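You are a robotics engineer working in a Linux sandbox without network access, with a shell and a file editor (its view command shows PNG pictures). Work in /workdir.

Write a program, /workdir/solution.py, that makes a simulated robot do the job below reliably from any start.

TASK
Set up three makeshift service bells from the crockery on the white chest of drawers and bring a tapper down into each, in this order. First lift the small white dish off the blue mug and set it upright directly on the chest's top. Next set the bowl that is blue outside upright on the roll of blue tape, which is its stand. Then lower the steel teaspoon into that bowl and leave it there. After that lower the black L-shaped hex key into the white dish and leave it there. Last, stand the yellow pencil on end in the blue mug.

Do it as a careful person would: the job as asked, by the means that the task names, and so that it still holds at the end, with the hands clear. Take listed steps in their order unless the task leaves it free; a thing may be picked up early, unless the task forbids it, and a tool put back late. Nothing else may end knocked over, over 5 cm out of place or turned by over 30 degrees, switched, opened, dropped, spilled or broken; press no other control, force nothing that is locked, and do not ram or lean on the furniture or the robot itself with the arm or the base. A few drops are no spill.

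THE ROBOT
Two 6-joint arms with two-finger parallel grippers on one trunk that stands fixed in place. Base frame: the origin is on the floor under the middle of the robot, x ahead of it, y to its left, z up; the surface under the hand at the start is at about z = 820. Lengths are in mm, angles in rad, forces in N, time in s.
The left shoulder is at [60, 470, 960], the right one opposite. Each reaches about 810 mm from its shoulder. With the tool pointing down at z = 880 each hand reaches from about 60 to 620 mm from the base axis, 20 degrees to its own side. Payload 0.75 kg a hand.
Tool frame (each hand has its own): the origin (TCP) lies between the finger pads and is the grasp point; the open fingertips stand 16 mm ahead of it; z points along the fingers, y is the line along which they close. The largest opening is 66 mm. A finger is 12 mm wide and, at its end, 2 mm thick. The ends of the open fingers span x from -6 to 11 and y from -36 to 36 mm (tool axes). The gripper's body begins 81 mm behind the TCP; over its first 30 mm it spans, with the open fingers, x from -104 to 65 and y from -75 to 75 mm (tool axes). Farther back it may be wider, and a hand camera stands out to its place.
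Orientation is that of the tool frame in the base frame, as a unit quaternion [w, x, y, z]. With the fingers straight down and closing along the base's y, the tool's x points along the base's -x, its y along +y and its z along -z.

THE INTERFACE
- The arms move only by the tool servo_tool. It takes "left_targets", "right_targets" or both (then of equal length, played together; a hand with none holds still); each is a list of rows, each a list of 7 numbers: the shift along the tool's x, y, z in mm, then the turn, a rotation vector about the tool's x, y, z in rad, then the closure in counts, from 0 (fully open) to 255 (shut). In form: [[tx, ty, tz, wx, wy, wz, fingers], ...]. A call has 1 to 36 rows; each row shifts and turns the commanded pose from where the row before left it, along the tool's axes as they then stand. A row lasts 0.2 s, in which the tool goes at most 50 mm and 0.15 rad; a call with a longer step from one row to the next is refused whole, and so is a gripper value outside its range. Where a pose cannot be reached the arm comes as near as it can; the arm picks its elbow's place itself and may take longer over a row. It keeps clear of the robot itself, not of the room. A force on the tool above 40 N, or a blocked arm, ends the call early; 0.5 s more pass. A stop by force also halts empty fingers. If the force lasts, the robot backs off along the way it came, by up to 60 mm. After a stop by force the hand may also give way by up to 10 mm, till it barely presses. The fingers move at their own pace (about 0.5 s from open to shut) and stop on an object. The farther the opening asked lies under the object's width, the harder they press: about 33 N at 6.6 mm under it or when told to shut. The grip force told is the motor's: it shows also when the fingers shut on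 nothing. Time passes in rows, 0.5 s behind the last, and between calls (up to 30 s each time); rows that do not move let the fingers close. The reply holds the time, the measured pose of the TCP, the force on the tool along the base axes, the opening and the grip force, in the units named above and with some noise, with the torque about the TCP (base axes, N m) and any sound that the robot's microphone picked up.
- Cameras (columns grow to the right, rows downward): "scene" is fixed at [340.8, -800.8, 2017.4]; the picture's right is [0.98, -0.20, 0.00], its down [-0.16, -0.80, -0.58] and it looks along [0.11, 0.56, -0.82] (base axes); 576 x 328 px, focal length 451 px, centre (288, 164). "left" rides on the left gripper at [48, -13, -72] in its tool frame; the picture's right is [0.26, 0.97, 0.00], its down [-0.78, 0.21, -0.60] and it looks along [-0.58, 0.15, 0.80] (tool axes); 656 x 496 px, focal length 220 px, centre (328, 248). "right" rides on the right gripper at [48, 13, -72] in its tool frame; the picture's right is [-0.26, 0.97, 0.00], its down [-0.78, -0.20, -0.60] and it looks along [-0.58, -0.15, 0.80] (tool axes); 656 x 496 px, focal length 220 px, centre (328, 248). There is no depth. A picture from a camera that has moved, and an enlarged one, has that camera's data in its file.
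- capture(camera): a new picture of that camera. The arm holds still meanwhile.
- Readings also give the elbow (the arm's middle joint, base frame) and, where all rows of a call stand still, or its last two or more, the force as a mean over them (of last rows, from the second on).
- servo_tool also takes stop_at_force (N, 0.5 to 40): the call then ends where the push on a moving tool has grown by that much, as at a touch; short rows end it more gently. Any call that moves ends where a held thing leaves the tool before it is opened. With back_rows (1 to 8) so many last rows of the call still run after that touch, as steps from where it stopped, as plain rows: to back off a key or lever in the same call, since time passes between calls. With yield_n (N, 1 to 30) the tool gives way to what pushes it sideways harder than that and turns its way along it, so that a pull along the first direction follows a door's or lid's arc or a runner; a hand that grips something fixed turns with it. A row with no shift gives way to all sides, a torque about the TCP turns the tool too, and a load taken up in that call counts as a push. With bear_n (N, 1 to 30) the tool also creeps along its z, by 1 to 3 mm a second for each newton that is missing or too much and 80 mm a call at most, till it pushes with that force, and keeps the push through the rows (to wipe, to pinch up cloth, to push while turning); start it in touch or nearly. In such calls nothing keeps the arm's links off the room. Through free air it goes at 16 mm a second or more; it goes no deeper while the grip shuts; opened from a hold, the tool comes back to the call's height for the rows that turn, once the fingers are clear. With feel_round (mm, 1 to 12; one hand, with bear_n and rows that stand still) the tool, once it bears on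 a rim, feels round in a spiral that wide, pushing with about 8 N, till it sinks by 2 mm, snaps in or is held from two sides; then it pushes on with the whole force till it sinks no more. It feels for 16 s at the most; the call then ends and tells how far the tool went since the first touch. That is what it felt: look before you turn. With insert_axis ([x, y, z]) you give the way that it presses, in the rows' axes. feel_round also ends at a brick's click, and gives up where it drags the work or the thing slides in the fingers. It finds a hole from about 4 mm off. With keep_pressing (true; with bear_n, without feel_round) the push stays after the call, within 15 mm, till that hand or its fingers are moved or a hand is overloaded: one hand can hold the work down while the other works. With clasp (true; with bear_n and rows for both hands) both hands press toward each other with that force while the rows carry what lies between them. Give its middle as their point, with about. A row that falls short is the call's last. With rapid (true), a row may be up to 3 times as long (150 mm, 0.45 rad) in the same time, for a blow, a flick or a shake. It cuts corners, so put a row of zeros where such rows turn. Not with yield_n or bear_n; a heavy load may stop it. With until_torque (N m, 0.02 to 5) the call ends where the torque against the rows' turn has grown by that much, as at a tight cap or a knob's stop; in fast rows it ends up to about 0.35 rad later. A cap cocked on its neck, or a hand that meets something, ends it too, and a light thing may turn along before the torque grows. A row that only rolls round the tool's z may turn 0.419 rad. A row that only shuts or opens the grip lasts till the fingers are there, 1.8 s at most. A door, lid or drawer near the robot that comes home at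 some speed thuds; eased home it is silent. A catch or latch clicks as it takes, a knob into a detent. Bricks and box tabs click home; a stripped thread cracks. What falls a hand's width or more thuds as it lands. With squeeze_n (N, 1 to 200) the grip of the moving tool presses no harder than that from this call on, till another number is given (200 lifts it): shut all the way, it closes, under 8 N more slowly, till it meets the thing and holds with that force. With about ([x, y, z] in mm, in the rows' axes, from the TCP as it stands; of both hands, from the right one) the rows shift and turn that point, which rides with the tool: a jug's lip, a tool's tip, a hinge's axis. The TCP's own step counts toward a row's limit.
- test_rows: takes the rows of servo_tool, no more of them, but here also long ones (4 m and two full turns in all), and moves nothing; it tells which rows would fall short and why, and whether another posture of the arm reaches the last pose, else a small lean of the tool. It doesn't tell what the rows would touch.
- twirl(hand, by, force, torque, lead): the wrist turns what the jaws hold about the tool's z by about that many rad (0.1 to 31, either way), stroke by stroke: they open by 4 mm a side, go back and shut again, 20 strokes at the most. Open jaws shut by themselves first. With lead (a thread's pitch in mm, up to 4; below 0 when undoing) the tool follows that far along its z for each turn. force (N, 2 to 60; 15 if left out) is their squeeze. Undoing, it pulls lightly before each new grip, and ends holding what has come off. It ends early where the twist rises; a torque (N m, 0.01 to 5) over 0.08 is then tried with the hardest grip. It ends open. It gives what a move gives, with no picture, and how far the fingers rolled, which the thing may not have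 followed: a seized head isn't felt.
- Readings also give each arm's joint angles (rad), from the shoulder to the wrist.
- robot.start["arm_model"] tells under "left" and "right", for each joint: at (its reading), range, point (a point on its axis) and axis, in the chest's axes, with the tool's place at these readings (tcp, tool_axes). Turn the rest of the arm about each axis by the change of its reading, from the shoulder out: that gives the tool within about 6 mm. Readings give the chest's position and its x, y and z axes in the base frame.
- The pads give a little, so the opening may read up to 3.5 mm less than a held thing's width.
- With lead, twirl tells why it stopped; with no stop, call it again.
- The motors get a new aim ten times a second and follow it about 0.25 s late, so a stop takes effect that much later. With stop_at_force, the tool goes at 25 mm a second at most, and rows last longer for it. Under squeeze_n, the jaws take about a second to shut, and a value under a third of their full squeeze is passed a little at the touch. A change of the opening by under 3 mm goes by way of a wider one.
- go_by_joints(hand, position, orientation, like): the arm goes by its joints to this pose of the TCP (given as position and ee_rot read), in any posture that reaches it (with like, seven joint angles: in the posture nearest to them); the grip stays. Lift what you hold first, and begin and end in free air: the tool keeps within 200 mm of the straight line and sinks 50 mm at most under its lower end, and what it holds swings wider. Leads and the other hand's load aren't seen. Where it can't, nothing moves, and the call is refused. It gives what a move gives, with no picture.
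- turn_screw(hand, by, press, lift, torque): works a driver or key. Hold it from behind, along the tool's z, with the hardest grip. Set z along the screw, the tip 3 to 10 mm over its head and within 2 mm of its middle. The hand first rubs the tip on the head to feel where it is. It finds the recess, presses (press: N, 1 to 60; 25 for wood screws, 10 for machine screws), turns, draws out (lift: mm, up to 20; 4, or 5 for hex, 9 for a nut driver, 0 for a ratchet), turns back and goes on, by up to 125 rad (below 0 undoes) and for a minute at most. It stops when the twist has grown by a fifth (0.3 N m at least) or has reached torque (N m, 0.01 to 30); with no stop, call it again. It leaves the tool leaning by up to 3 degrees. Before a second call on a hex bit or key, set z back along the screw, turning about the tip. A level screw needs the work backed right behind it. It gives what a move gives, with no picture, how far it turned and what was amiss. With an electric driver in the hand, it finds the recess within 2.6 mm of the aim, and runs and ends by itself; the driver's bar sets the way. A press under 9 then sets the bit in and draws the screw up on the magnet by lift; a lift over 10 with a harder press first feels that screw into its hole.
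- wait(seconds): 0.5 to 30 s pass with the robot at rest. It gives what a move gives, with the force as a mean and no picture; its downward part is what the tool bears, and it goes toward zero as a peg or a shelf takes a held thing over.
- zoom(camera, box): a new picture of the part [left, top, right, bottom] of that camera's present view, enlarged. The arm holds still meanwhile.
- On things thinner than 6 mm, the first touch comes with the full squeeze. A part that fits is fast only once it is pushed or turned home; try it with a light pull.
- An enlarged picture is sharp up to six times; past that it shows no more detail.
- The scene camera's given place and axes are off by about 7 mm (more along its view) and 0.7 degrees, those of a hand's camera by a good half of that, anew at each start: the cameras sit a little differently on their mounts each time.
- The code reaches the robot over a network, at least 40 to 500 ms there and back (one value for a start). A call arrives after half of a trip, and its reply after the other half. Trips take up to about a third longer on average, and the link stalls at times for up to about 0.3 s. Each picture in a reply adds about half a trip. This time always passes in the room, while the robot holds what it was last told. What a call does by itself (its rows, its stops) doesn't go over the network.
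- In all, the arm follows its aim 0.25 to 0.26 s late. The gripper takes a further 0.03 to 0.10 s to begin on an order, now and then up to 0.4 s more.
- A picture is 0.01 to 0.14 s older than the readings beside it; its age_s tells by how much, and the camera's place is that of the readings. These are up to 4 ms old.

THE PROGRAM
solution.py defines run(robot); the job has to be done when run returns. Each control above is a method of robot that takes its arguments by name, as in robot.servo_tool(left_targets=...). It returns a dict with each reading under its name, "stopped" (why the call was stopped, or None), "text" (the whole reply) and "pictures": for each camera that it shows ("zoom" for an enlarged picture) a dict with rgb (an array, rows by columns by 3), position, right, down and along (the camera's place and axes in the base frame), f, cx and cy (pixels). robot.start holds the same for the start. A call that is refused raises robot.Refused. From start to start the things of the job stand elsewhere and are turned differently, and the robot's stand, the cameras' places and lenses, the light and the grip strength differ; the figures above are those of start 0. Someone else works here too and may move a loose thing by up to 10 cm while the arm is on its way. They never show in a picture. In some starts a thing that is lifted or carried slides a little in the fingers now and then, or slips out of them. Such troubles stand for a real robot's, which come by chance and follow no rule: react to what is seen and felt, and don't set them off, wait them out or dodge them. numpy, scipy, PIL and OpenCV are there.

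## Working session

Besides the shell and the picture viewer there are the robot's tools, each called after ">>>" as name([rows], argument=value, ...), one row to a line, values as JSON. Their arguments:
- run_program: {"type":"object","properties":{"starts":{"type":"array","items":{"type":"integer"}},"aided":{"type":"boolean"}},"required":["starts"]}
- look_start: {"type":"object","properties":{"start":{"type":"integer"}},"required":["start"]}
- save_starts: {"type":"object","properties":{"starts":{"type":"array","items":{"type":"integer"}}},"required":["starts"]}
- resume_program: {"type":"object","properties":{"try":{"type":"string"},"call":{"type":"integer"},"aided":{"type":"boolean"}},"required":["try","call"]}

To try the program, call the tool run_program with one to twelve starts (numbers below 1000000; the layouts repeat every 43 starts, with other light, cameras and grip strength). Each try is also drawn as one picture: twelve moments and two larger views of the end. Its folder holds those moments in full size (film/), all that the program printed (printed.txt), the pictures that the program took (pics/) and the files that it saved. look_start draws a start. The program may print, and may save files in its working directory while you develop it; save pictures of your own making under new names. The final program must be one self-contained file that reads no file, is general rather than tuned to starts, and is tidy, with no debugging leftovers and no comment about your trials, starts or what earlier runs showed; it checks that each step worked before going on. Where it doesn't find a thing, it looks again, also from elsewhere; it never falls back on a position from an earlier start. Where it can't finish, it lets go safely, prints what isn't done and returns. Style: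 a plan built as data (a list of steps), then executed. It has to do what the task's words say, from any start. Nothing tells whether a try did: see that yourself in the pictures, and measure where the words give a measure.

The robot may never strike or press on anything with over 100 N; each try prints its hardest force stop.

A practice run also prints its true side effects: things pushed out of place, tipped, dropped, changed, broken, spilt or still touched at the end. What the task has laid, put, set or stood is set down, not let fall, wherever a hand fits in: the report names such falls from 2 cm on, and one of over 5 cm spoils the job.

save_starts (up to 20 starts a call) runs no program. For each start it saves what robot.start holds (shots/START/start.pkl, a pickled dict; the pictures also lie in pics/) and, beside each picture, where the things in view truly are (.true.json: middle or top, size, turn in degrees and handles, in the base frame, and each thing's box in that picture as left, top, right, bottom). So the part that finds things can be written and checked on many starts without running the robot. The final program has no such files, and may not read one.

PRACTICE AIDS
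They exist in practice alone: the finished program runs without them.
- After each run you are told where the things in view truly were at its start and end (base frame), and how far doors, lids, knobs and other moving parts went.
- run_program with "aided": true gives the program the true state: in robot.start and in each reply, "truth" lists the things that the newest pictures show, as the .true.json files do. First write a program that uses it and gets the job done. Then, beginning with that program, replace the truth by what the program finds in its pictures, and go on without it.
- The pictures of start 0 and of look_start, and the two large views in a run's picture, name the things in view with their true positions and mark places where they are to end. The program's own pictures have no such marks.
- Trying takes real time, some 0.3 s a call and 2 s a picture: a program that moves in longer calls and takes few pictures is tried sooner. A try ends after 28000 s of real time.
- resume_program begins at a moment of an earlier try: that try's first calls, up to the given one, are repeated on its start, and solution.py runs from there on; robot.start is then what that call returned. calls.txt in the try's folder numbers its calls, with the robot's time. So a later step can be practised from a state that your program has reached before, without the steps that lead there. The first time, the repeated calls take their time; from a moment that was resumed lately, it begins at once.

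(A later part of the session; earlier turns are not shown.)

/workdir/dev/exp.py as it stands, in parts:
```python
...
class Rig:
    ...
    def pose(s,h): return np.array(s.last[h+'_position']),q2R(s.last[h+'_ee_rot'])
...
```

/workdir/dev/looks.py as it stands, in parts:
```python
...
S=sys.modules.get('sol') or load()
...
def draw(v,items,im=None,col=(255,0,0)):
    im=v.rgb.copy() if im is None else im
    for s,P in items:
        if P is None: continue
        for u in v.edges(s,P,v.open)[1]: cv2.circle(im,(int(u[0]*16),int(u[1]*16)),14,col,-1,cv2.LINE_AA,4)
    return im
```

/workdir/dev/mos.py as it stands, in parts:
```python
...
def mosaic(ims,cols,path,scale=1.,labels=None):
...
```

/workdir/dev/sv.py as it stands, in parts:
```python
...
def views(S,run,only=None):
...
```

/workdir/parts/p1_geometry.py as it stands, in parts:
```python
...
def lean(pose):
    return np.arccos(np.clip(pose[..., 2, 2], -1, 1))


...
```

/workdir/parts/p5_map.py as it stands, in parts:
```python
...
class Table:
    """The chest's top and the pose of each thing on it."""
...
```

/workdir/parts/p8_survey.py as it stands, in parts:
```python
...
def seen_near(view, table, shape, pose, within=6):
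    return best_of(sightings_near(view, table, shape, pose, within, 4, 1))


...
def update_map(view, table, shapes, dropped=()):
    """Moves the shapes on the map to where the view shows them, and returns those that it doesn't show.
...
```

View /tmp/m.png

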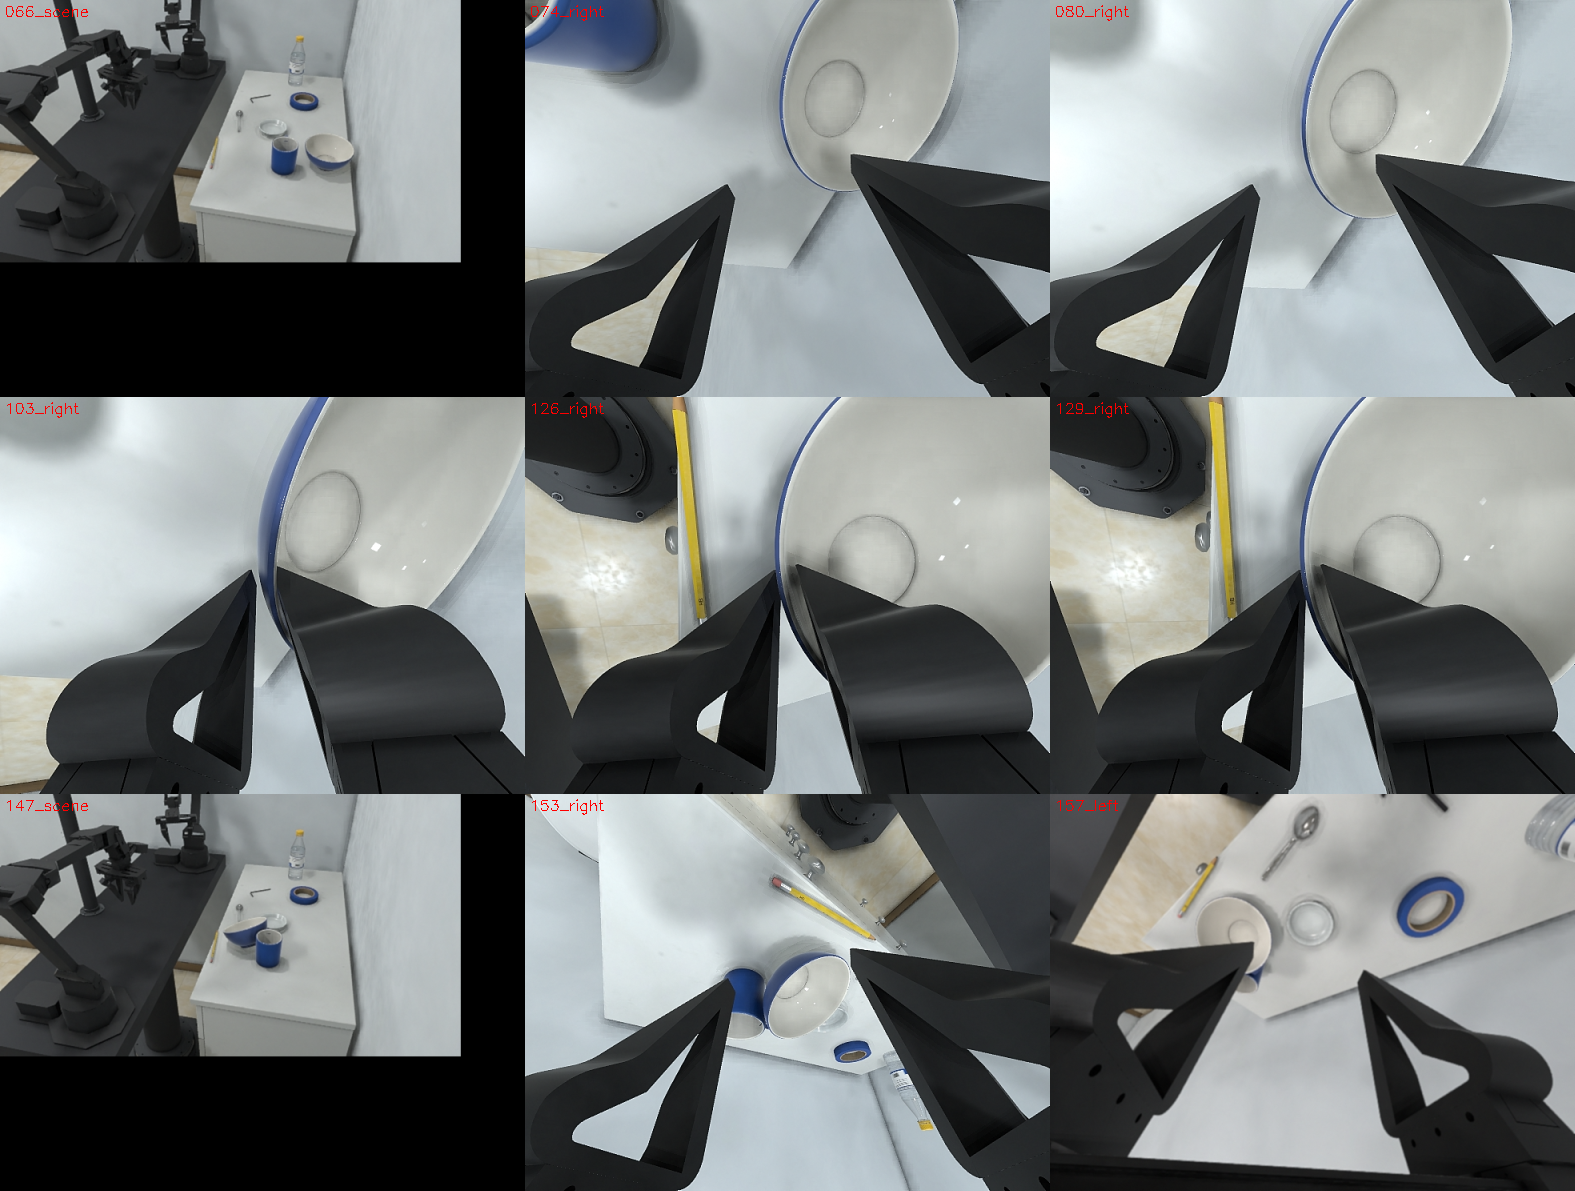

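>>> save_starts(starts=[216])

```text
shots/216: start.pkl, pics/000_scene.true.json, pics/000_right.true.json, pics/000_left.true.json
```

```bash
cd /workdir; cat parts/p5_map.py parts/p8_survey.py
```

```text
# ---------------------------------------------------------------- the map

class Table:
    """The chest's top and the pose of each thing on it."""

    def __init__(self, top, things=(), failed=()):
        self.top, self.things = top, dict(things)
        self.failed = list(failed)  # tool poses of grasps and strokes that came to nothing

    def changed(self, shape, pose):
        return Table(self.top, {**self.things, shape: pose}, self.failed)

    def failures(self, poses):
        """How often each tool pose, or one much like it, has come to nothing."""
        return sum((apart(poses, failed) < 30) & (abs(poses - failed)[:, :3, :3].max((1, 2)) < 0.35)
                   for failed in self.failed)

    def margin(self, points):
        """How far points lie inside the edge of the top."""
        return (HALF_TOP - abs(place(inverse(self.top), points)[..., :2])).min(-1)

    def clearance(self, balls, without=(), floor=True):
        """The least gap, up to 40 mm, that each set of balls leaves to the things, the top and the walls."""
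        centres, radii = balls[..., :3], balls[..., 3]
        gaps = np.minimum((self.top[:2, 3] + HALF_TOP + 10 - centres[..., :2]).min(-1) - radii, 40.0)
        if floor:
            gaps = np.minimum(gaps, centres[..., 2] - TOP - radii)
        for shape, pose in self.things.items():
            if shape not in without:
                local = place(inverse(pose), centres)
                near = (np.hypot(local[..., 0], local[..., 1]) - radii < shape.radius + 40) & \
                       (local[..., 2] - radii < shape.height + 40)
                gaps[near] = np.minimum(gaps[near], shape.distance(local[near]) - radii[near] - shape.berth)
        return gaps.min(-1)

    def depth(self, shape, pose, other):
        """How deep the shape's core at this pose would lie in another thing; below 0, how far off it."""
        if other not in self.things:
            return -np.inf
        return -other.distance(place(inverse(self.things[other]) @ pose, shape.balls[:, :3])).min()

    def hemmed(self, shape):
        """Whether the shape lies on the top and can't be lifted without grazing another thing."""
        balls = place_balls(shift(0, 0, [20, 45, 70]) @ self.things[shape], shape.balls)
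        return self.rests_on(shape, CHEST) and self.clearance(balls, (shape,)).min() < 2

    def rests_on(self, shape, support):
        """Whether the shape lies on or in the support; crockery has to be upright for that."""
        pose = self.things.get(shape)
        if pose is None or isinstance(shape, Round) and lean(pose) > 5 * DEG:
            return False
        if support is CHEST:
            return pose[2, 3] < TOP + 8
        at = self.things.get(support)
        if at is None or pose[2, 3] < at[2, 3] + 0.4 * support.height:
            return False
        if shape is KEY:    # the middles of both legs have to be inside
            return apart(pose @ shift([0, 45], [0, 19], 0), at).max() < DISH.radius + 2
        return apart(pose, at) < (12 if shape is BOWL else 60)

    def sunk(self, shape):
        """How far the shape reaches down into a vessel that it rests in."""
        foot = place(self.things[shape], shape.hull)[:, 2].min()
        return max([self.things[vessel][2, 3] + vessel.height - foot
                    for vessel in (DISH, BOWL, MUG) if vessel is not shape and self.rests_on(shape, vessel)], default=0)

    def bare(self, view, shape, under=None):
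        """Where the view shows no round thing but the shape and the one under it; for a slim shape, on the top."""
        mask = view.open.copy()
        for other, pose in self.things.items():
            if other not in (shape, under) and isinstance(other, Round):
                view.cover(place(pose, other.hull), 3, mask)
        if isinstance(shape, Slim):     # and well off the dark gaps along the walls
            mask *= view.within(place(self.top, level_grid((-12, -12), HALF_TOP - 15, 6)))
        return mask

    def mask(self, view, shape, pose):
        """Where the view is open and no other thing stands before the shape."""
        if not isinstance(shape, Round) and pose[2, 3] < TOP + 10:
            return self.bare(view, shape)
        mask, eye = view.open.copy(), shift(view.eye)
        for other, at in self.things.items():
            if other is not shape and isinstance(other, Round):
                hull, stacked = place(at, other.hull), apart(at, pose) < other.radius
                if at[2, 3] > pose[2, 3] if stacked else apart(at, eye) < apart(pose, eye):
                    view.cover(hull, 3, mask)
                elif stacked and isinstance(shape, Slim):
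                    wall = hull[(hull - at[:3, 3]) @ ((view.eye - at[:3, 3]) * [1, 1, 0]) > 0]
                    mouth = place(at, around(other.section[-1, 0] - 2 * other.half, other.height, 24))
                    mask *= np.maximum(1 - view.within(wall), view.within(mouth))
        return mask

    def landmarks(self, view):
        return np.vstack([view.edges(shape, pose, self.mask(view, shape, pose))[0]
                          for shape, pose in {CHEST: self.top, **self.things}.items()
                          if shape is CHEST or doubt_about(pose) is LYING])




# ---------------------------------------------------------------- surveying

RESTS = {   # what else than the top a thing may rest on, and in which poses (see `pitched`)
    DISH: (MUG, [(0, 0, 0, 94), (-10, 12, 0, 94.5), (-20, 20, 0, 96)]),
    BOWL: (TAPE, [(0, 0, 0, 17), (8, -5, 0, 20), (15, -9, 0, 22), (22, -13, 0, 25)]),
    SPOON: (BOWL, [(34, -30, 0, 42), (28, -22, 0, 42), (40, -34, 0, 48)]),
    KEY: (DISH, [(15, -17, -15, 16), (165, -17, 15, 21)]),
    PENCIL: (MUG, [(56, -21, 0, 76), (72, -17, 0, 88), (90, -4, 0, 93), (236, -15, 0, 80), (252, -10, 0, 90),
                   (270, 4, 0, 93)]),
}
ROUND_THINGS, SLIM_THINGS = (MUG, DISH, BOWL, TAPE, BOTTLE), (PENCIL, KEY, SPOON)
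LYING = spread(7, 7, 0.5, 0.003, 0.003, 0.06)       # doubt about a thing that rests level
LEANING = spread(7, 7, 4, 0.1, 0.1, 0.1)            # and about one that may not
SURE, CLEAR, LIKELY = 0.7, 0.62, 0.45               # qualities of a sighting


class SceneCamera:
    """The fixed camera. Its pose is set right by the chest's top, which is level and of known size."""

    def __init__(self, robot):
        self.robot, self.top = robot, None

    def view(self):
        """A view of the whole top, pieced together from enlarged pictures."""
        wide = self.robot.capture(camera="scene")["pictures"]["scene"]
        first = self.top is None
        if first:
            self.find_top(wide)
        tiles = [self.robot.zoom(camera="scene", box=box)["pictures"]["zoom"]
                 for box in self.boxes(View(wide, self.pose, self.top))]
        view = View(joined(wide, tiles), self.pose, self.top)
        if first:
            self.level(view)
        return view

    def find_top(self, picture):
        """Searches for the top all over the room, and then along its own length, which its edges tell least."""
        self.pose, self.top = camera_pose(picture), shift(550, 100, TOP)
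        view, doubt = View(picture, self.pose, self.top), self.doubt()
        seen = search(view, CHEST, [shift(0, 0, TOP)], level_grid((550, 100), (200, 450), 5), doubt, count=40)
        if seen.quality < LIKELY / 2:
            self.top = None
            raise Setback("the chest does not show")
        offsets = np.outer(np.arange(-500, 501, 3), seen.pose[:3, 1])
        self.top = best_of([seen, search(view, CHEST, [seen.pose], offsets, doubt, count=10)]).pose

    def doubt(self):
        """What the camera's error makes of the top's pose."""
        about = lever(self.top[:3, 3] - self.pose[:3, 3])
        return about @ spread(6, 6, 8, 0.008, 0.008, 0.008) @ about.T + spread(20, 20, 0.1, 1e-4, 1e-4, 1e-4)

    def level(self, view):
        seen = best_fit(view, CHEST, self.top, self.doubt(), 12).pose
        pose = shift(view.eye) @ inverse(shift(-seen[:3, 3]) @ seen) @ shift(-view.eye) @ view.pose
        top = pose @ inverse(view.pose) @ seen
        way = UP + 0.5 * pose[2, 2] * pose[:3, 2]
        lift = shift(way * (TOP - top[2, 3]) / way[2])
        self.top, self.pose = lift @ top, lift @ pose
        view.pose = self.pose

    def boxes(self, view):
        """Parts of the view that show the top and what stands on it at 1.25 mm a pixel."""
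        spots = place(self.top, level_grid((-10, 0), HALF_TOP + (15, 0), 30))
        pixels = view.project(np.vstack([spots, spots[spots[:, 0] > self.top[0, 3] - 120] + 110 * UP]))
        whole = np.array(view.open.shape[::-1])
        u, v = pixels[sample(view.open, pixels) > 0].T
        width, height = size = whole * 1.25 * view.f / np.linalg.norm(self.top[:3, 3] - view.eye)
        boxes = []
        for top in np.linspace(v.min(), v.max() - height, int(np.ptp(v) / height + 0.95)):
            row = u[(v >= top) & (v <= top + height)]
            count = int(np.ptp(row) / width + 0.9)
            lefts = np.linspace(row.min(), row.max() - width, count)
            for left in lefts if count > 1 else [(row.min() + row.max() - width) / 2]:
                corner = np.clip((left, top), 0, whole - size)
                boxes.append([int(number) for number in (*corner, *corner + size)])
        return boxes


def doubt_about(pose):
    return LYING if min(lean(pose), np.pi - lean(pose)) < 3 * DEG else LEANING


def sightings_near(view, table, shape, pose, within, reach, count):
    """Sightings of the shape within some millimetres of the pose."""
    mask = table.mask(view, shape, pose)
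    turns = [0] if isinstance(shape, Round) else np.arange(-9, 10, 3) * DEG
    poses = likely_poses(view, shape, pose @ turn("z", turns), level_grid((0, 0), (within, within), 2), mask, count)
    return [fit(view, shape, near, doubt_about(pose), reach, mask) for near in [pose] + poses]


def seen_near(view, table, shape, pose, within=6):
    return best_of(sightings_near(view, table, shape, pose, within, 4, 1))


def seen_close(view, table, shape, pose):
    """The best sighting near the pose in a close view, where shadows make colours tell less than outlines."""
    sightings = [seen for reach in (4, 14) for seen in sightings_near(view, table, shape, pose, 12, reach, 2)]
    return best_of(replace(seen, colour=2.5 * seen.colour) for seen in sightings)


def seen_on_top(view, table, shape):
    """The best sighting of the shape anywhere that the mapped things leave open."""
    def seen_in(poses, step, doubt):
        bases, offsets = shift(0, 0, TOP) @ poses.reshape(-1, 4, 4), level_grid(table.top[:3, 3], HALF_TOP, step)
        return search(view, shape, bases, offsets, doubt, table.bare(view, shape), least_share=shape.least_share)

    seen = seen_in(shape.lies, 3 if isinstance(shape, Round) else 2.5, LYING)
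    if shape in (DISH, BOWL) and seen.quality < SURE:
        askew = seen_in(HEADINGS[::2, None] @ pitched([(12, 0, 0, 7), (24, 0, 0, 14)]), 6, LEANING)
        seen = askew if askew.quality > max(seen.quality + 0.2, SURE) else seen
    if isinstance(shape, Slim) and seen.quality and table.depth(shape, seen.pose, DISH) > 0:
        seen.support /= 2
    return seen


def seen_stacked(view, table, shape):
    """The best sighting of the shape on or in the thing that it may rest on, or of the mug under the dish."""
    if shape is MUG:
        dish = search(view, DISH, [shift(0, 0, TOP + 94)], level_grid(table.top[:3, 3], HALF_TOP, 3), LYING)
        if dish.quality > LIKELY:
            mug = seen_near(view, table.changed(DISH, dish.pose), MUG, shift(0, 0, -94) @ dish.pose, 8)
            mug.share += dish.share * dish.quality
            return mug
    if shape not in RESTS or RESTS[shape][0] not in table.things:
        return Sighting(None)
    support, rests = RESTS[shape]
    bases = shift(table.things[support][:3, 3]) @ turn("z", np.arange(72) * 5 * DEG)[:, None] @ pitched(rests)
    level = Sighting(None)
    if isinstance(shape, Round):
        level, bases = seen_near(view, table, shape, bases[0, 0], 28 if shape is DISH else 8), bases[::3]
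        if level.quality > SURE:
            return level
    mask = table.mask(view, shape, bases[0, 0])
    poses = likely_poses(view, shape, bases.reshape(-1, 4, 4), level_grid((0, 0), (9, 9), 3), mask, 4)
    askew = best_of(fit(view, shape, near, LEANING, 6, mask) for near in poses)
    return askew if askew.quality > level.quality + 0.18 else level


def seen_over_rim(view, table, shape):
    """The best sighting of a slim thing that lies on the dish's rim, with one end down or across it."""
    dish, length, sightings = table.things[DISH], np.ptp(shape.spine[:, 0]), []
    mask = table.bare(view, shape, DISH) * table.mask(view, shape, shift(DISH.height * UP) @ dish)
    offsets = level_grid(dish[:3, 3], np.full(2, DISH.radius + length / 2), 3)
    for rise, roll in product((-36, -23, 0, 23, 36), shape.rolls):
        pose = turn("y", -np.arcsin(rise / length)) @ turn("x", roll * DEG)
        pose = shift(0, 0, TOP + (3 + abs(rise) / 2 if rise else DISH.height)) @ pose
        if place(pose, shape.spine[:, :3])[:, 2].min() > TOP - 5:
            sightings.append(search(view, shape, Slim.lies[::2] @ pose, offsets, LEANING, mask, 2))
    return best_of(seen for seen in sightings if seen.quality and table.depth(shape, seen.pose, DISH) > -10)


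def seen_anywhere(view, table, shape, before, proof=LIKELY):
    """Searches the likeliest kind of place first; another wins if it looks clearly better, and better than `proof`."""
    for other in (KEY, PENCIL):     # their shadows would pass for steel
        if shape is SPOON and other in table.things:
            view.cover(place(table.things[other], other.hull), 4, view.colour("steel"))
    height = 0 if before.pose is None else before.pose[2, 3] - TOP
    searches = [(seen_stacked, proof), (seen_on_top, proof)]
    if isinstance(shape, Slim) and height < 10:
        searches.reverse()
    if isinstance(shape, Slim) and height < 35 and table.rests_on(DISH, CHEST):
        searches.append((seen_over_rim, SURE))
    best = best_of([searches[0][0](view, table, shape), before])
    for seen_there, least in searches[1:]:
        if best.quality < SURE:
            other = seen_there(view, table, shape)
            best = other if other.quality > max(best.quality + 0.15, least) else best
    return best


def seen_again(view, table, shape):
    """The shape in a close view: near its place on the map, unless it shows better somewhere around."""
    pose = table.things[shape]
    seen = seen_close(view, table, shape, pose)
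    if seen.quality < 0.85 or shape is SPOON:   # its handle alone fits either way round
        other = seen_anywhere(view, table, shape, Sighting(None))
        if other.quality > LIKELY and apart(other.pose, pose) < 140:
            other = seen_close(view, table, shape, other.pose)
            return other if other.merit > 1.07 * seen.merit else seen
    return seen


def with_handle(view, table):
    """The mug's pose, turned so that its handle lies where blue shows, or else where it would be hidden."""
    pose = table.things[MUG]
    mask = table.mask(view, MUG, pose) * (1 - view.within(place(pose, MUG.hull)))
    handles = place(pose @ HEADINGS, along_polyline(MUG.handle[1:-1], 6))
    pixels = view.project(handles)
    seen = sample(mask, pixels)
    scores = ((sample(view.colour("blue"), pixels) * seen).sum(1) + 1.5) / (seen.sum(1) + 3)
    scores += (np.roll(scores, 1) + np.roll(scores, -1)) / 2 + np.linalg.norm(handles[:, 0] - view.eye, axis=1) / 2000
    return pose @ HEADINGS[scores.argmax()]


def update_map(view, table, shapes, dropped=()):
    """Moves the shapes on the map to where the view shows them, and returns those that it doesn't show.

    Stray edges can pass for steel, so a spoon that was not dropped needs more proof in another kind of place.
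    """
    seen = {shape: seen_near(view, table, shape, table.things[shape]) if shape in table.things else Sighting(None)
            for shape in shapes}
    unsure = {shape: table.things.pop(shape, None) for shape in shapes
              if seen[shape].quality < (LIKELY if shape is BOTTLE else SURE)}
    for shape in shapes:
        if shape in unsure:
            proof = CLEAR if shape is SPOON and shape not in dropped else LIKELY
            seen[shape] = seen_anywhere(view, table, shape, seen[shape], proof)
        pose = seen[shape].pose if seen[shape].quality >= LIKELY else unsure[shape]
        if pose is not None:
            table.things[shape] = pose
    for shape in [shape for shape in shapes if shape in table.things]:
        if shape in (DISH, BOWL) and table.depth(shape, table.things[shape], RESTS[shape][0]) > 0:
            stacked = seen_stacked(view, table, shape)
            table.things[shape] = stacked.pose if stacked.quality > LIKELY else table.things[shape]
        elif shape is MUG:
            table.things[MUG] = with_handle(view, table)
    note("map", seen, unsure)
    return [shape for shape in shapes if seen[shape].quality < LIKELY]
```

```bash
cd /workdir; cat parts/p3_vision.py; cat dev/rp.py dev/load.py dev/t176.py
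```

```text
# ---------------------------------------------------------------- seeing

def ramp(value, low, high):
    return np.clip((value - low) / (high - low), 0, 1)


def sample(image, pixels, outside=0.0):
    """The image at an array of pixel positions."""
    flat = pixels.reshape(-1, 2).astype(np.float32)
    padded = np.zeros((len(flat) // 1024 + 1, 1024, 2), np.float32)
    padded.reshape(-1, 2)[:len(flat)] = flat
    values = cv2.remap(image, padded, None, cv2.INTER_LINEAR, borderValue=outside)
    return values.reshape(-1)[:len(flat)].reshape(pixels.shape[:-1])


def camera_pose(picture):
    pose = shift(picture["position"])
    axes = np.column_stack([picture["right"], picture["down"], picture["along"]])
    pose[:3, :3] = Rotation.from_matrix(axes).as_matrix()
    return pose


class View:
    """A picture with its camera. `open` is 0 where the picture tells nothing, as behind the fingers."""

    def __init__(self, picture, pose, top):
        self.rgb = picture["rgb"]
        self.pose, self.f = pose, picture["f"]
        self.centre = np.array([picture["cx"], picture["cy"]]) - 0.5
        self.open = np.zeros(self.rgb.shape[:2], np.float32)
        self.open[2:-2, 2:-2] = 1
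        image = cv2.GaussianBlur(self.rgb.astype(np.float32), (0, 0), 0.8)
        self.glare = (image.min(-1) > 248).astype(np.float32)
        image /= self.white(top)
        self.red = image[..., 0] - image[..., 1] - abs(image[..., 1] - image[..., 2]) / 2
        self.channels = (image @ np.float32([0.4, 0.45, 0.15]), image[..., 2] - image[..., 0])
        self.colours = {}

    @property
    def eye(self):
        return self.pose[:3, 3]

    def project(self, points):
        local = (points - self.eye) @ self.pose[:3, :3]
        pixels = self.centre + self.f * local[..., :2] / np.maximum(local[..., 2:], 1.0)
        return np.where(local[..., 2:] > 5, np.clip(pixels, -20000, 20000), -20000)

    def white(self, top):
        """The colour of the chest's top in this light."""
        grid = np.array(list(product(np.linspace(-1, 1, 30), np.linspace(-1, 1, 60), [0])))
        pixels = self.project(place(top, grid * [*HALF_TOP, 0]))
        column, row = pixels[sample(self.open, pixels) > 0.5].astype(int).T
        colours = (self.rgb[row, column] if len(row) > 50 else self.rgb[::8, ::8]).reshape(-1, 3).astype(np.float32)
        brightness = colours.sum(1)
        return np.maximum(np.median(colours[brightness >= 0.75 * np.percentile(brightness, 85)], 0), 20)

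    def colour(self, name):
        """How well each pixel fits the name, from 0 to 1."""
        if name not in self.colours:
            light, blue = self.channels
            if name == "blue":
                fit = ramp(blue / (light + 0.15), 0.2, 0.4)
            elif name == "bluish":
                fit = ramp(blue / (light + 0.15), 0.08, 0.22)
            elif name == "yellow":
                fit = ramp(-blue / (light + 0.15), 0.3, 0.5)
            elif name == "pink":
                fit = ramp(self.red / (light + 0.15), 0.04, 0.14)
            elif name == "black":
                fit = ramp(-light, -0.62, -0.42) * ramp(-abs(blue), -0.16, -0.1)
            elif name == "pale":
                fit = ramp(light, 0.45, 0.6) * ramp(-abs(blue), -0.28, -0.18)
            else:
                size = min(int(46 * self.f / max(self.eye[2] - TOP, 60)) | 1, 151)
                ground = cv2.medianBlur(np.clip(light * 150, 1, 255).astype(np.uint8), size) / np.float32(150)
                contrast = cv2.GaussianBlur(abs(light / ground - 1), (0, 0), 1)
                fit = ramp(contrast, 0.04, 0.13) * ramp(-abs(blue), -0.2, -0.12) * ramp(light, 0.15, 0.3)
            self.colours[name] = fit.astype(np.float32)
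        return self.colours[name]

    def cover(self, points, margin=0, mask=None):
        """Blanks the convex outline of the points in the mask, or else in `open`."""
        mask = self.open if mask is None else mask
        ahead = points[(points - self.eye) @ self.pose[:3, 2] > 6]
        if len(ahead) > 2:
            hull = cv2.convexHull(np.rint(self.project(ahead)).astype(np.int32))
            cv2.fillConvexPoly(mask, hull, 0)
            if margin:
                cv2.polylines(mask, [hull], True, 0, 2 * margin)

    def within(self, points):
        """A mask that is open inside the convex outline of the points alone."""
        outside = np.ones_like(self.open)
        self.cover(points, 0, outside)
        return 1 - outside

    def edges(self, shape, pose, mask):
        """The open part of a shape's outline: its rows in the base frame, its pixels and their normals."""
        rows = shape.outline(place(inverse(pose), self.eye)[0])
        rows[:, :3], rows[:, 3:6] = place(pose, rows[:, :3]), rows[:, 3:6] @ pose[:3, :3].T
        pixels = self.project(rows[:, :3])
        seen = sample(mask, pixels) > 0.9
        return rows[seen], pixels[seen], unit(rows[seen, 3:6] @ self.pose[:3, :2]), seen.sum() / max(len(seen), 1)

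    def steps(self, rows, pixels, normals, reach, mask):
        """For each point of an outline, the strength of its kind of edge at each pixel across it."""
        across = pixels[:, None] + np.arange(-reach - 1, reach + 2)[:, None] * normals[:, None]
        aside = normals[:, None, ::-1] * [1, -1]
        light, blue = (sum(sample(channel, across + k * aside) for k in (-1, 0, 1)) / 3 for channel in self.channels)
        profile = np.where(rows[:, 6:7] == LIGHT, light, blue)
        step = (profile[:, 2:] - profile[:, :-2]) / 2
        step = np.where(rows[:, 7:8] == 0, abs(step), step * rows[:, 7:8])
        clear = sample(mask, across) > 0.9
        return np.maximum(step, 0) * (clear[:, 2:] & clear[:, :-2])

    def colour_score(self, shape, pose, offsets, mask):
        """How well the probes fit at the pose, shifted by each offset: that of the worst kind of probe."""
        scores = []
        for name, points in shape.probes(place(inverse(pose), self.eye)[0]):
            pixels = self.project(place(pose, points) + offsets[:, None])
            seen = sample(mask, pixels)
            fits = sample(self.colour(name.split()[-1]), pixels)
            fits = 1 - fits if name.startswith("not ") else fits
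            scores.append(((fits * seen).sum(1) + 0.6) / (seen.sum(1) + 1))
        return np.min(scores, 0)


@dataclass
class Sighting:
    """A pose at which a view shows a shape, and how well."""
    pose: np.ndarray
    support: float = 0.0        # share of the open outline that lies on edges
    share: float = 0.0          # share of the outline that is open
    colour: float = 0.0
    doubt: np.ndarray = None    # covariance of the pose
    weight: float = 1.0         # how much its support counts against that of other sightings of the thing

    @property
    def quality(self):
        return self.support * min(1.0, self.colour / 0.75) * min(1.0, self.share / 0.25)

    @property
    def merit(self):
        return self.quality * self.weight


def fit(view, shape, pose, doubt, reach, mask=None, seed=0):
    """Moves the shape, as far as the covariance `doubt` lets it, till its outline lies on the picture's edges.

    Within a wide reach (in pixels) poses are drawn at random; a narrow one is settled by least squares.
    """
    mask = view.open if mask is None else mask
    random, prior, expected = np.random.default_rng(seed), np.linalg.inv(doubt), pose
    for reach in [r for r in (reach, reach * 2 // 3, reach // 3) if r > 4] + [4, 3, 2, 2]:
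        rows, pixels, normals, share = view.edges(shape, pose, mask)
        if len(rows) < 8:
            return Sighting(expected, doubt=doubt)
        steps = view.steps(rows, pixels, normals, reach, mask)
        local = (rows[:, :3] - view.eye) @ view.pose[:3, :3]
        pull = np.column_stack([normals, -(normals * local[:, :2]).sum(1) / local[:, 2]])
        pull = view.f / local[:, 2:] * pull @ view.pose[:3, :3].T
        jacobian = np.column_stack([pull, np.cross(rows[:, :3] - pose[:3, 3], pull)])
        off, each, change = difference(pose, expected), np.arange(len(rows)), np.zeros(6)
        if reach > 4:
            scatter = np.linalg.inv(jacobian.T @ jacobian / len(rows) / (reach / 2.5) ** 2 + prior)
            scatter = np.linalg.cholesky(scatter + 1e-12 * np.eye(6))
            strength = np.pad(steps / (steps + 0.03), ((0, 0), (1, 1)))
            for scale in (1, 0.6, 0.35, 0.2, 0.1):
                blurred = cv2.GaussianBlur(strength, (0, 1), max(0.6, reach * scale / 8))
                draws = np.vstack([change, change + scale * random.standard_normal((1500, 6)) @ scatter.T])
                at = np.clip(np.rint(draws @ jacobian.T).astype(int) + reach + 1, 0, 2 * reach + 2)
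                strain = ((draws + off) @ prior * (draws + off)).sum(1)
                change = draws[np.argmax(blurred[each, at].sum(1) - 0.15 * strain)]
        else:
            peak = np.clip(steps.argmax(1), 1, 2 * reach - 1)
            before, here, after = (steps[each, peak + k] for k in (-1, 0, 1))
            found = (here > 0.007) & (here >= before) & (here >= after)
            miss = peak - reach + np.clip((before - after) / np.minimum(2 * (before - 2 * here + after), -1e-6), -1, 1)
            for _ in range(5):
                left = miss - jacobian @ change
                weights = found / (1 + (left / 0.8) ** 2)
                firmness = jacobian.T @ (jacobian * weights[:, None]) + prior
                change = np.linalg.solve(firmness, jacobian.T @ (weights * miss) - prior @ off)
        pose = nudged(pose, change)
    telling = 1 - ~found * sample(view.glare, pixels) / 2   # in glare, a missing edge means less
    support = (found * ramp(-abs(left), -2.0, -1.0) * ramp(here, 0.004, 0.012)).sum() / telling.sum()
    colour = view.colour_score(shape, pose, np.zeros((1, 3)), mask)[0] if shape.probes(view.eye) else 1.0
    # The spoon's edges may be as faint as its shadow's, so its sightings are ranked by how much strong edge they have.
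    weight = share * np.mean(here / (here + 0.08)) / max(support, 0.1) if shape is SPOON else 1.0
    return Sighting(pose, support, share, colour, np.linalg.inv(firmness), weight)


def best_of(sightings):
    """The best quality tells where a thing is; among the good sightings there, merit tells how it lies."""
    sightings = list(sightings)
    best = max(sightings, key=lambda seen: seen.quality, default=Sighting(None))
    rivals = [seen for seen in sightings if seen.quality > 0.7 * best.quality and apart(seen.pose, best.pose) < 80]
    return max(rivals, key=lambda seen: seen.merit, default=best)


def best_fit(view, shape, pose, doubt, reach, mask=None):
    return best_of(fit(view, shape, pose, doubt, reach, mask, seed) for seed in range(3))


def likely_poses(view, shape, bases, offsets, mask, count):
    """The best few of all base poses, each shifted by every offset, by their probes and outlines."""
    middle, found = offsets.mean(0), []
    offsets = offsets - middle
    for base in bases:
        base = shift(middle) @ base
        colour = view.colour_score(shape, base, offsets, mask)
        hopeful, colour = offsets[colour > 0.45], colour[colour > 0.45]
        rows = shape.outline(place(inverse(base), view.eye)[0])[::2]
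        points, normals = place(base, rows[:, :3]), rows[:, 3:6] @ base[:3, :3].T
        for start in range(0, len(hopeful), 4000):
            at = points + hopeful[start:start + 4000, None]
            span = np.maximum(np.linalg.norm(at - view.eye, axis=-1, keepdims=True) * 1.3 / view.f, 1.5)
            outer, inner = view.project(at + span * normals), view.project(at - span * normals)
            step = np.zeros(at.shape[:2])
            for number, channel in enumerate(view.channels):
                k = rows[:, 6] == number
                step[:, k] = sample(channel, outer[:, k]) - sample(channel, inner[:, k])
            step = np.maximum(np.where(rows[:, 7] == 0, abs(step), step * rows[:, 7]), 0)
            seen = sample(mask, outer) * sample(mask, inner)
            edge = (step / (step + 0.05) * seen).sum(1) / np.maximum(seen.sum(1), 0.55 * len(rows))
            score = edge * colour[start:start + 4000]
            found += [(score[i], shift(hopeful[start + i]) @ base) for i in np.argsort(-score)[:40]]
    best = []
    for _, pose in sorted(found, key=lambda entry: -entry[0]):
        if all(apart(pose, other) > 8 or np.abs(pose - other)[:3, :3].max() > 0.25 for other in best):
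            best.append(pose)
            if len(best) == count:
                break
    return best


def level_grid(middle, half, step):
    x, y = np.meshgrid(*(np.arange(-h, h + step / 2, step) for h in half))
    return np.column_stack([x.ravel(), y.ravel(), np.zeros(x.size)]) + [middle[0], middle[1], 0]


def search(view, shape, bases, offsets, doubt, mask=None, count=4, least_share=0.01):
    """The best sighting of the shape at any of the base poses, shifted by any of the offsets.

    One with less than the least share of its outline open counts for less, as any edge may fit a part.
    """
    mask = view.open if mask is None else mask
    if isinstance(shape, Slim):
        name, points = shape.probes(view.eye)[0]
        middles = place(bases, points).mean(1)
        pixels = view.project(offsets + middles.mean(0) * UP)
        offsets = offsets[sample(cv2.dilate(view.colour(name) * mask, np.ones((3, 3))), pixels) > 0.5]
        bases = shift(-middles * [1, 1, 0]) @ bases
    poses = likely_poses(view, shape, bases, offsets, mask, count) if len(offsets) else []
    sightings = [fit(view, shape, pose, doubt, 6, mask) for pose in poses]
    return best_of(replace(seen, support=seen.support * min(1.0, seen.share / least_share)) for seen in sightings)


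def joined(wide, tiles):
    """One large picture from a camera's whole view and enlarged parts of it."""
    f = max(tile["f"] for tile in tiles)
    centre = np.array([wide["cx"], wide["cy"]]) * f / wide["f"]
    size = (2 * centre).astype(int)
    canvas = np.zeros((size[1], size[0], 3), np.uint8)
    for picture in [wide] + tiles:
        scale = f / picture["f"]
        origin = centre - 0.5 - scale * (np.array([picture["cx"], picture["cy"]]) - 0.5)
        warp = np.column_stack([scale * np.eye(2), origin])
        part = cv2.warpAffine(picture["rgb"], warp, size, flags=cv2.INTER_CUBIC, borderMode=cv2.BORDER_REPLICATE)
        inside = cv2.warpAffine(np.ones(picture["rgb"].shape[:2], np.uint8), warp, size, flags=cv2.INTER_NEAREST) > 0
        if picture is not wide:
            gain = canvas[inside].mean(0) / part[inside].mean(0)
            part = np.clip(part * gain.astype(np.float32), 0, 255).astype(np.uint8)
        canvas[inside | (picture is wide)] = part[inside | (picture is wide)]
    return {"rgb": canvas, "f": f, "cx": centre[0], "cy": centre[1]}


"""Replays a logged run offline."""
import pickle,glob,cv2,numpy as np,os
def calls(run,rgb=True):
    d=glob.glob(f'/workdir/runs/{run}')[0]; f=open(d+'/calls.pkl','rb'); out=[]
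    while True:
        try: out.append(pickle.load(f))
        except (EOFError,pickle.UnpicklingError): break
    files=sorted(glob.glob(d+'/pics/*.png'),key=lambda f:(int(os.path.basename(f).split('_')[0]),f)); k=0
    for c in out:
        for cam in sorted(c[3]['pictures']):
            if k<len(files): c[3]['pictures'][cam]['file']=files[k]
            k+=1
    return d,out
def full(d,c):
    n,name,kw,r=c; r=dict(r); r['pictures']={k:dict(p,rgb=np.ascontiguousarray(cv2.imread(p['file'])[:,:,::-1])) for k,p in r['pictures'].items()}
    return r
def pic(run,n):
    d,c=calls(run); return list(full(d,c[n])['pictures'].values())[0]['rgb']
class End(BaseException): pass
class Replay:
    class Refused(Exception): pass
    def __init__(s,run,stop=10**9):
        s.d,s.c=calls(run); s.start=full(s.d,s.c[0]); s.n=0; s.stop=stop; s.truth={t['name']:t for t in s.start.get('truth',[])}
    def __getattr__(s,name):
        def call(**kw):
            s.n+=1
            if s.n>=len(s.c) or s.n>s.stop: raise End('end')
            if s.c[s.n][1]!=name: raise End('diverged at %d: %s, logged %s'%(s.n,name,s.c[s.n][1]))
            r=full(s.d,s.c[s.n])
            for t in r.get('truth',[]): s.truth[t['name']]=t
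            return r
        return call
import glob,types,sys
def load(pattern='/workdir/parts/p*.py'):
    m=types.ModuleType('sol'); sys.modules['sol']=m
    for f in sorted(glob.glob(pattern)): exec(compile(open(f).read(),f,'exec'),m.__dict__)
    return m
import sys; sys.path.insert(0,'/workdir/dev')
from looks import *; import sv,pickle
def show(tag,x): print(tag,'%.2f(%.2f/%.2f/%.2f) merit %.2f'%(x.quality,x.support,x.share,x.colour,x.merit),x.pose is not None and (x.pose[:3,3],round(np.degrees(np.arctan2(x.pose[1,0],x.pose[0,0]))),round(np.degrees(S.lean(x.pose)))))
ims=[]; t=None; keep={}
for n,v,cam in sv.views(S,'042_start176',[141,213,274,281,288]):
    t=t or S.Table(cam.top)
    if n>=274:
        S.update_map(v,t,S.ROUND_THINGS); t.things.pop(S.SPOON,None)
        log=[]; old=S.fit
        def fit(*a,**k):
            x=old(*a,**k)
            if a[1] is S.SPOON: log.append(x)
            return x
        S.fit=fit
        x=S.seen_anywhere(v,t,S.SPOON,S.Sighting(S.shift(470,170,870))); S.fit=old
        for y in log: show('    ',y)
        show(n,x); ims.append(sv.draw(v,[(S.SPOON,x.pose)],(470,170,870),90,3))
    else:
        for sh in(S.ROUND_THINGS,S.SLIM_THINGS): print(n,[s.name for s in S.update_map(v,t,sh)])
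    keep[n]=(t.top,{s.name:P for s,P in t.things.items()})
print({s.name:P[:3,3] for s,P in t.things.items()})
pickle.dump(keep,open('out/k176.pkl','wb'))
for f in('279_left','286_right','292_right'): ims.append(cv2.resize(sv.picture(f'runs/042_start176/pics/{f}.png')['rgb'],(540,408)))
mosaic(ims,3,'out/s176.png',1)
```

```bash
cd /workdir; cat dev/sv.py dev/looks.py; cat > dev/t216.py <<'E'
import sys; sys.path.insert(0,'/workdir/dev')
from looks import *; import sv,pickle
def show(tag,x): print(tag,'%.2f(%.2f/%.2f/%.2f)'%(x.quality,x.support,x.share,x.colour),x.pose is not None and (x.pose[:3,3],round(np.degrees(S.lean(x.pose)))))
t=None; ims=[]
for n,v,cam in sv.views(S,'048_start216',[6,66,147,163]):
    t=t or S.Table(cam.top)
    for sh in(S.ROUND_THINGS,S.SLIM_THINGS): print(n,[s.name for s in S.update_map(v,t,sh)])
    for s,P in t.things.items(): show('  '+s.name,S.seen_near(v,t,s,P))
    ims.append(sv.draw(v,list(t.things.items()),(480,-80,850),160,2))
for f in ('03_103s','04_147s'): ims.append(cv2.imread(f'runs/048_start216/film/{f}.png')[:,:,::-1])
mosaic(ims,3,'out/s216.png',0.8)
E
python dev/t216.py
```

```text
"""Scene views of any run, from its pictures alone."""
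import glob,json,os,cv2,numpy as np
def picture(f):
    p=json.load(open(f[:-4]+'.json')); p['rgb']=np.ascontiguousarray(cv2.imread(f)[:,:,::-1]); return p
def groups(run):
    d=glob.glob(f'/workdir/runs/{run}')[0]; out=[]
    for f in sorted(glob.glob(d+'/pics/*.png'))[3:]:
        if f.endswith('scene.png'): out.append([f])
        elif f.endswith('zoom.png'): out[-1].append(f)
    return out
def views(S,run,only=None):
    cam=S.SceneCamera(None)
    for k,g in enumerate(groups(run)):
        n=int(os.path.basename(g[0]).split('_')[0])
        if k and only is not None and n not in only: continue
        wide=picture(g[0])
        if k==0: cam.find_top(wide)
        v=S.View(S.joined(wide,[picture(f) for f in g[1:]]),cam.pose,cam.top)
        if k==0: cam.level(v)
        yield n,v,cam
def surveys(run):
    d='/workdir/runs/'+run; ns=[int(os.path.basename(g[0]).split('_')[0]) for g in groups(run)]
    return [n for k,n in enumerate(ns) if k==0 or not any(os.path.exists(d+'/pics/%03d_%s.png'%(n-1,h)) for h in('left','right'))]
def draw(v,items,centre,half=100,k=3):
    c=v.project(np.asarray(centre,float)[None])[0].astype(int); pad=300
    im=np.pad(v.rgb,((pad,pad),(pad,pad),(0,0)))[c[1]-half+pad:c[1]+half+pad,c[0]-half+pad:c[0]+half+pad]
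    im=cv2.resize(im,None,fx=k,fy=k,interpolation=cv2.INTER_CUBIC)
    for (shape,P),col in zip(items,[(255,0,0),(0,200,0),(255,0,255),(0,200,200)]):
        if P is not None:
            for p in v.edges(shape,P,v.open)[1]: cv2.circle(im,tuple(((p-c+half+.5)*k).astype(int)),1,col,-1)
    return im
import sys,numpy as np,cv2
from load import load
S=sys.modules.get('sol') or load()
from rp import *; from harness import tpose,N; from mos import mosaic
S.note=lambda *a:None
np.set_printoptions(precision=1,suppress=True,linewidth=200)
ALL=(S.DISH,S.BOWL,S.TAPE,S.MUG,S.BOTTLE,S.SPOON,S.KEY,S.PENCIL)
class Fake: pass
def true_table(T): return S.Table(S.shift(T['white chest top']['top']),{s:tpose(S,T,s) for s in ALL if N[s.name] in T and T[N[s.name]]['tilt']<6})
def looks(run):
    d,C=calls(run); f=Fake(); f.start=full(d,C[0]); arms={h:S.Arm(f,h) for h in('left','right')}; T={}
    for c in C:
        n,name,kw,r=c
        for t in r.get('truth',[]): T[t['name']]=t
        if 'left_position' in r:
            for a in arms.values(): a.take_reading(r)
        if name=='capture' and kw['camera']!='scene':
            a=arms[kw['camera']]; f.capture=lambda camera:full(d,c); t=true_table(T); v=a.view(t.top)
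            a.locate(v,S.Table(t.top,{s:P for s,P in t.things.items() if P[2,3]<=825 or s is S.DISH}).landmarks(v))
            yield n,a,v,t,dict(T)
def ortho(v,P,xs,ys,z,k=4):
    X,Y=np.meshgrid(np.arange(*xs,1/k),np.arange(*ys,1/k)); pts=np.stack([X,Y,np.broadcast_to(z,X.shape)],-1) if not isinstance(z,str) else np.stack([X,0*X,-Y],-1)
    uv=v.project(S.place(P,pts.reshape(-1,3))).reshape(*X.shape,2).astype(np.float32)
    im=cv2.remap(v.rgb,uv,None,cv2.INTER_CUBIC)
    for x in range(int(np.ceil(xs[0]/10))*10,xs[1],10): im[:(8 if x%50 else 20),int((x-xs[0])*k)]=(255,0,0)
    for y in range(int(np.ceil(ys[0]/10))*10,ys[1],10): im[int((y-ys[0])*k),:(8 if y%50 else 20)]=(255,0,0)
    return im
def draw(v,items,im=None,col=(255,0,0)):
    im=v.rgb.copy() if im is None else im
    for s,P in items:
        if P is None: continue
        for u in v.edges(s,P,v.open)[1]: cv2.circle(im,(int(u[0]*16),int(u[1]*16)),14,col,-1,cv2.LINE_AA,4)
    return im
6 []
6 []
  mug 1.00(1.00/0.47/0.99) (array([ 523.1, -144.7,  820. ]), 0)
  dish 0.95(0.95/1.00/0.98) (array([ 522.7, -147. ,  913.9]), 0)
  bowl 0.82(0.82/1.00/0.98) (array([656.9, -96.9, 820.3]), 0)
  tape 1.00(1.00/1.00/0.96) (array([568.4, 270.5, 820.2]), 0)
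  bottle 0.54(0.54/1.00/0.91) (array([523.7, 440.7, 820.3]), 0)
  pencil 0.90(0.90/0.70/0.87) (array([ 289.9, -107. ,  820. ]), 0)
  hex key 1.00(1.00/1.00/0.90) (array([387.8, 289.2, 820. ]), 0)
  spoon 0.80(0.80/1.00/0.90) (array([336.3,  86.5, 819.9]), 0)
66 []
66 []
  mug 0.98(0.98/1.00/0.99) (array([ 522.5, -144.6,  820.2]), 0)
  bowl 0.81(0.81/1.00/0.98) (array([656.9, -96.9, 820.4]), 0)
  tape 0.99(0.99/1.00/0.96) (array([568.4, 270.4, 820.3]), 0)
  bottle 0.68(0.68/1.00/0.91) (array([523.1, 439.8, 820.3]), 0)
  pencil 0.90(0.90/0.70/0.87) (array([ 289.9, -106.8,  820. ]), 0)
  hex key 1.00(1.00/1.00/0.90) (array([387.7, 289.3, 820. ]), 0)
  spoon 0.79(0.79/1.00/0.90) (array([336.4,  86.4, 819.9]), 0)
  dish 0.87(0.87/1.00/0.98) (array([467.7,  49. , 820. ]), 0)
147 ['bowl']
147 []
  tape 0.99(0.99/1.00/0.96) (array([568.4, 270.3, 820.4]), 0)
  bottle 0.54(0.54/1.00/0.91) (array([523.7, 440.4, 820.3]), 0)
  pencil 0.90(0.90/0.70/0.87) (array([ 289.9, -106.8,  820. ]), 0)
  hex key 1.00(1.00/1.00/0.90) (array([387.7, 289.3, 820. ]), 0)
  mug 1.00(1.00/1.00/0.98) (array([ 474.5, -148.4,  820.5]), 0)
  dish 0.67(0.67/0.93/0.91) (array([467.9,  49.6, 820. ]), 0)
  bowl 0.03(0.03/1.00/0.98) (array([649.1, -97.8, 820.3]), 0)
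  spoon 0.67(0.67/1.00/0.91) (array([516.9,  17. , 842.5]), 17)
163 ['bowl']
163 []
  tape 0.99(0.99/1.00/0.96) (array([568.4, 270.2, 820.5]), 0)
  bottle 0.60(0.60/1.00/0.91) (array([523.5, 440.4, 820.3]), 0)
  pencil 0.90(0.90/0.70/0.87) (array([ 289.9, -106.8,  820. ]), 0)
  hex key 1.00(1.00/1.00/0.90) (array([387.7, 289.3, 820. ]), 0)
  mug 1.00(1.00/1.00/0.98) (array([ 474.5, -148.6,  820.7]), 0)
  spoon 0.70(0.70/1.00/0.91) (array([516.6,  20. , 841. ]), 19)
  dish 0.65(0.65/0.93/0.91) (array([467.9,  49.7, 820. ]), 0)
  bowl 0.03(0.03/1.00/0.93) (array([651.9, -90.1, 820.3]), 0)
```

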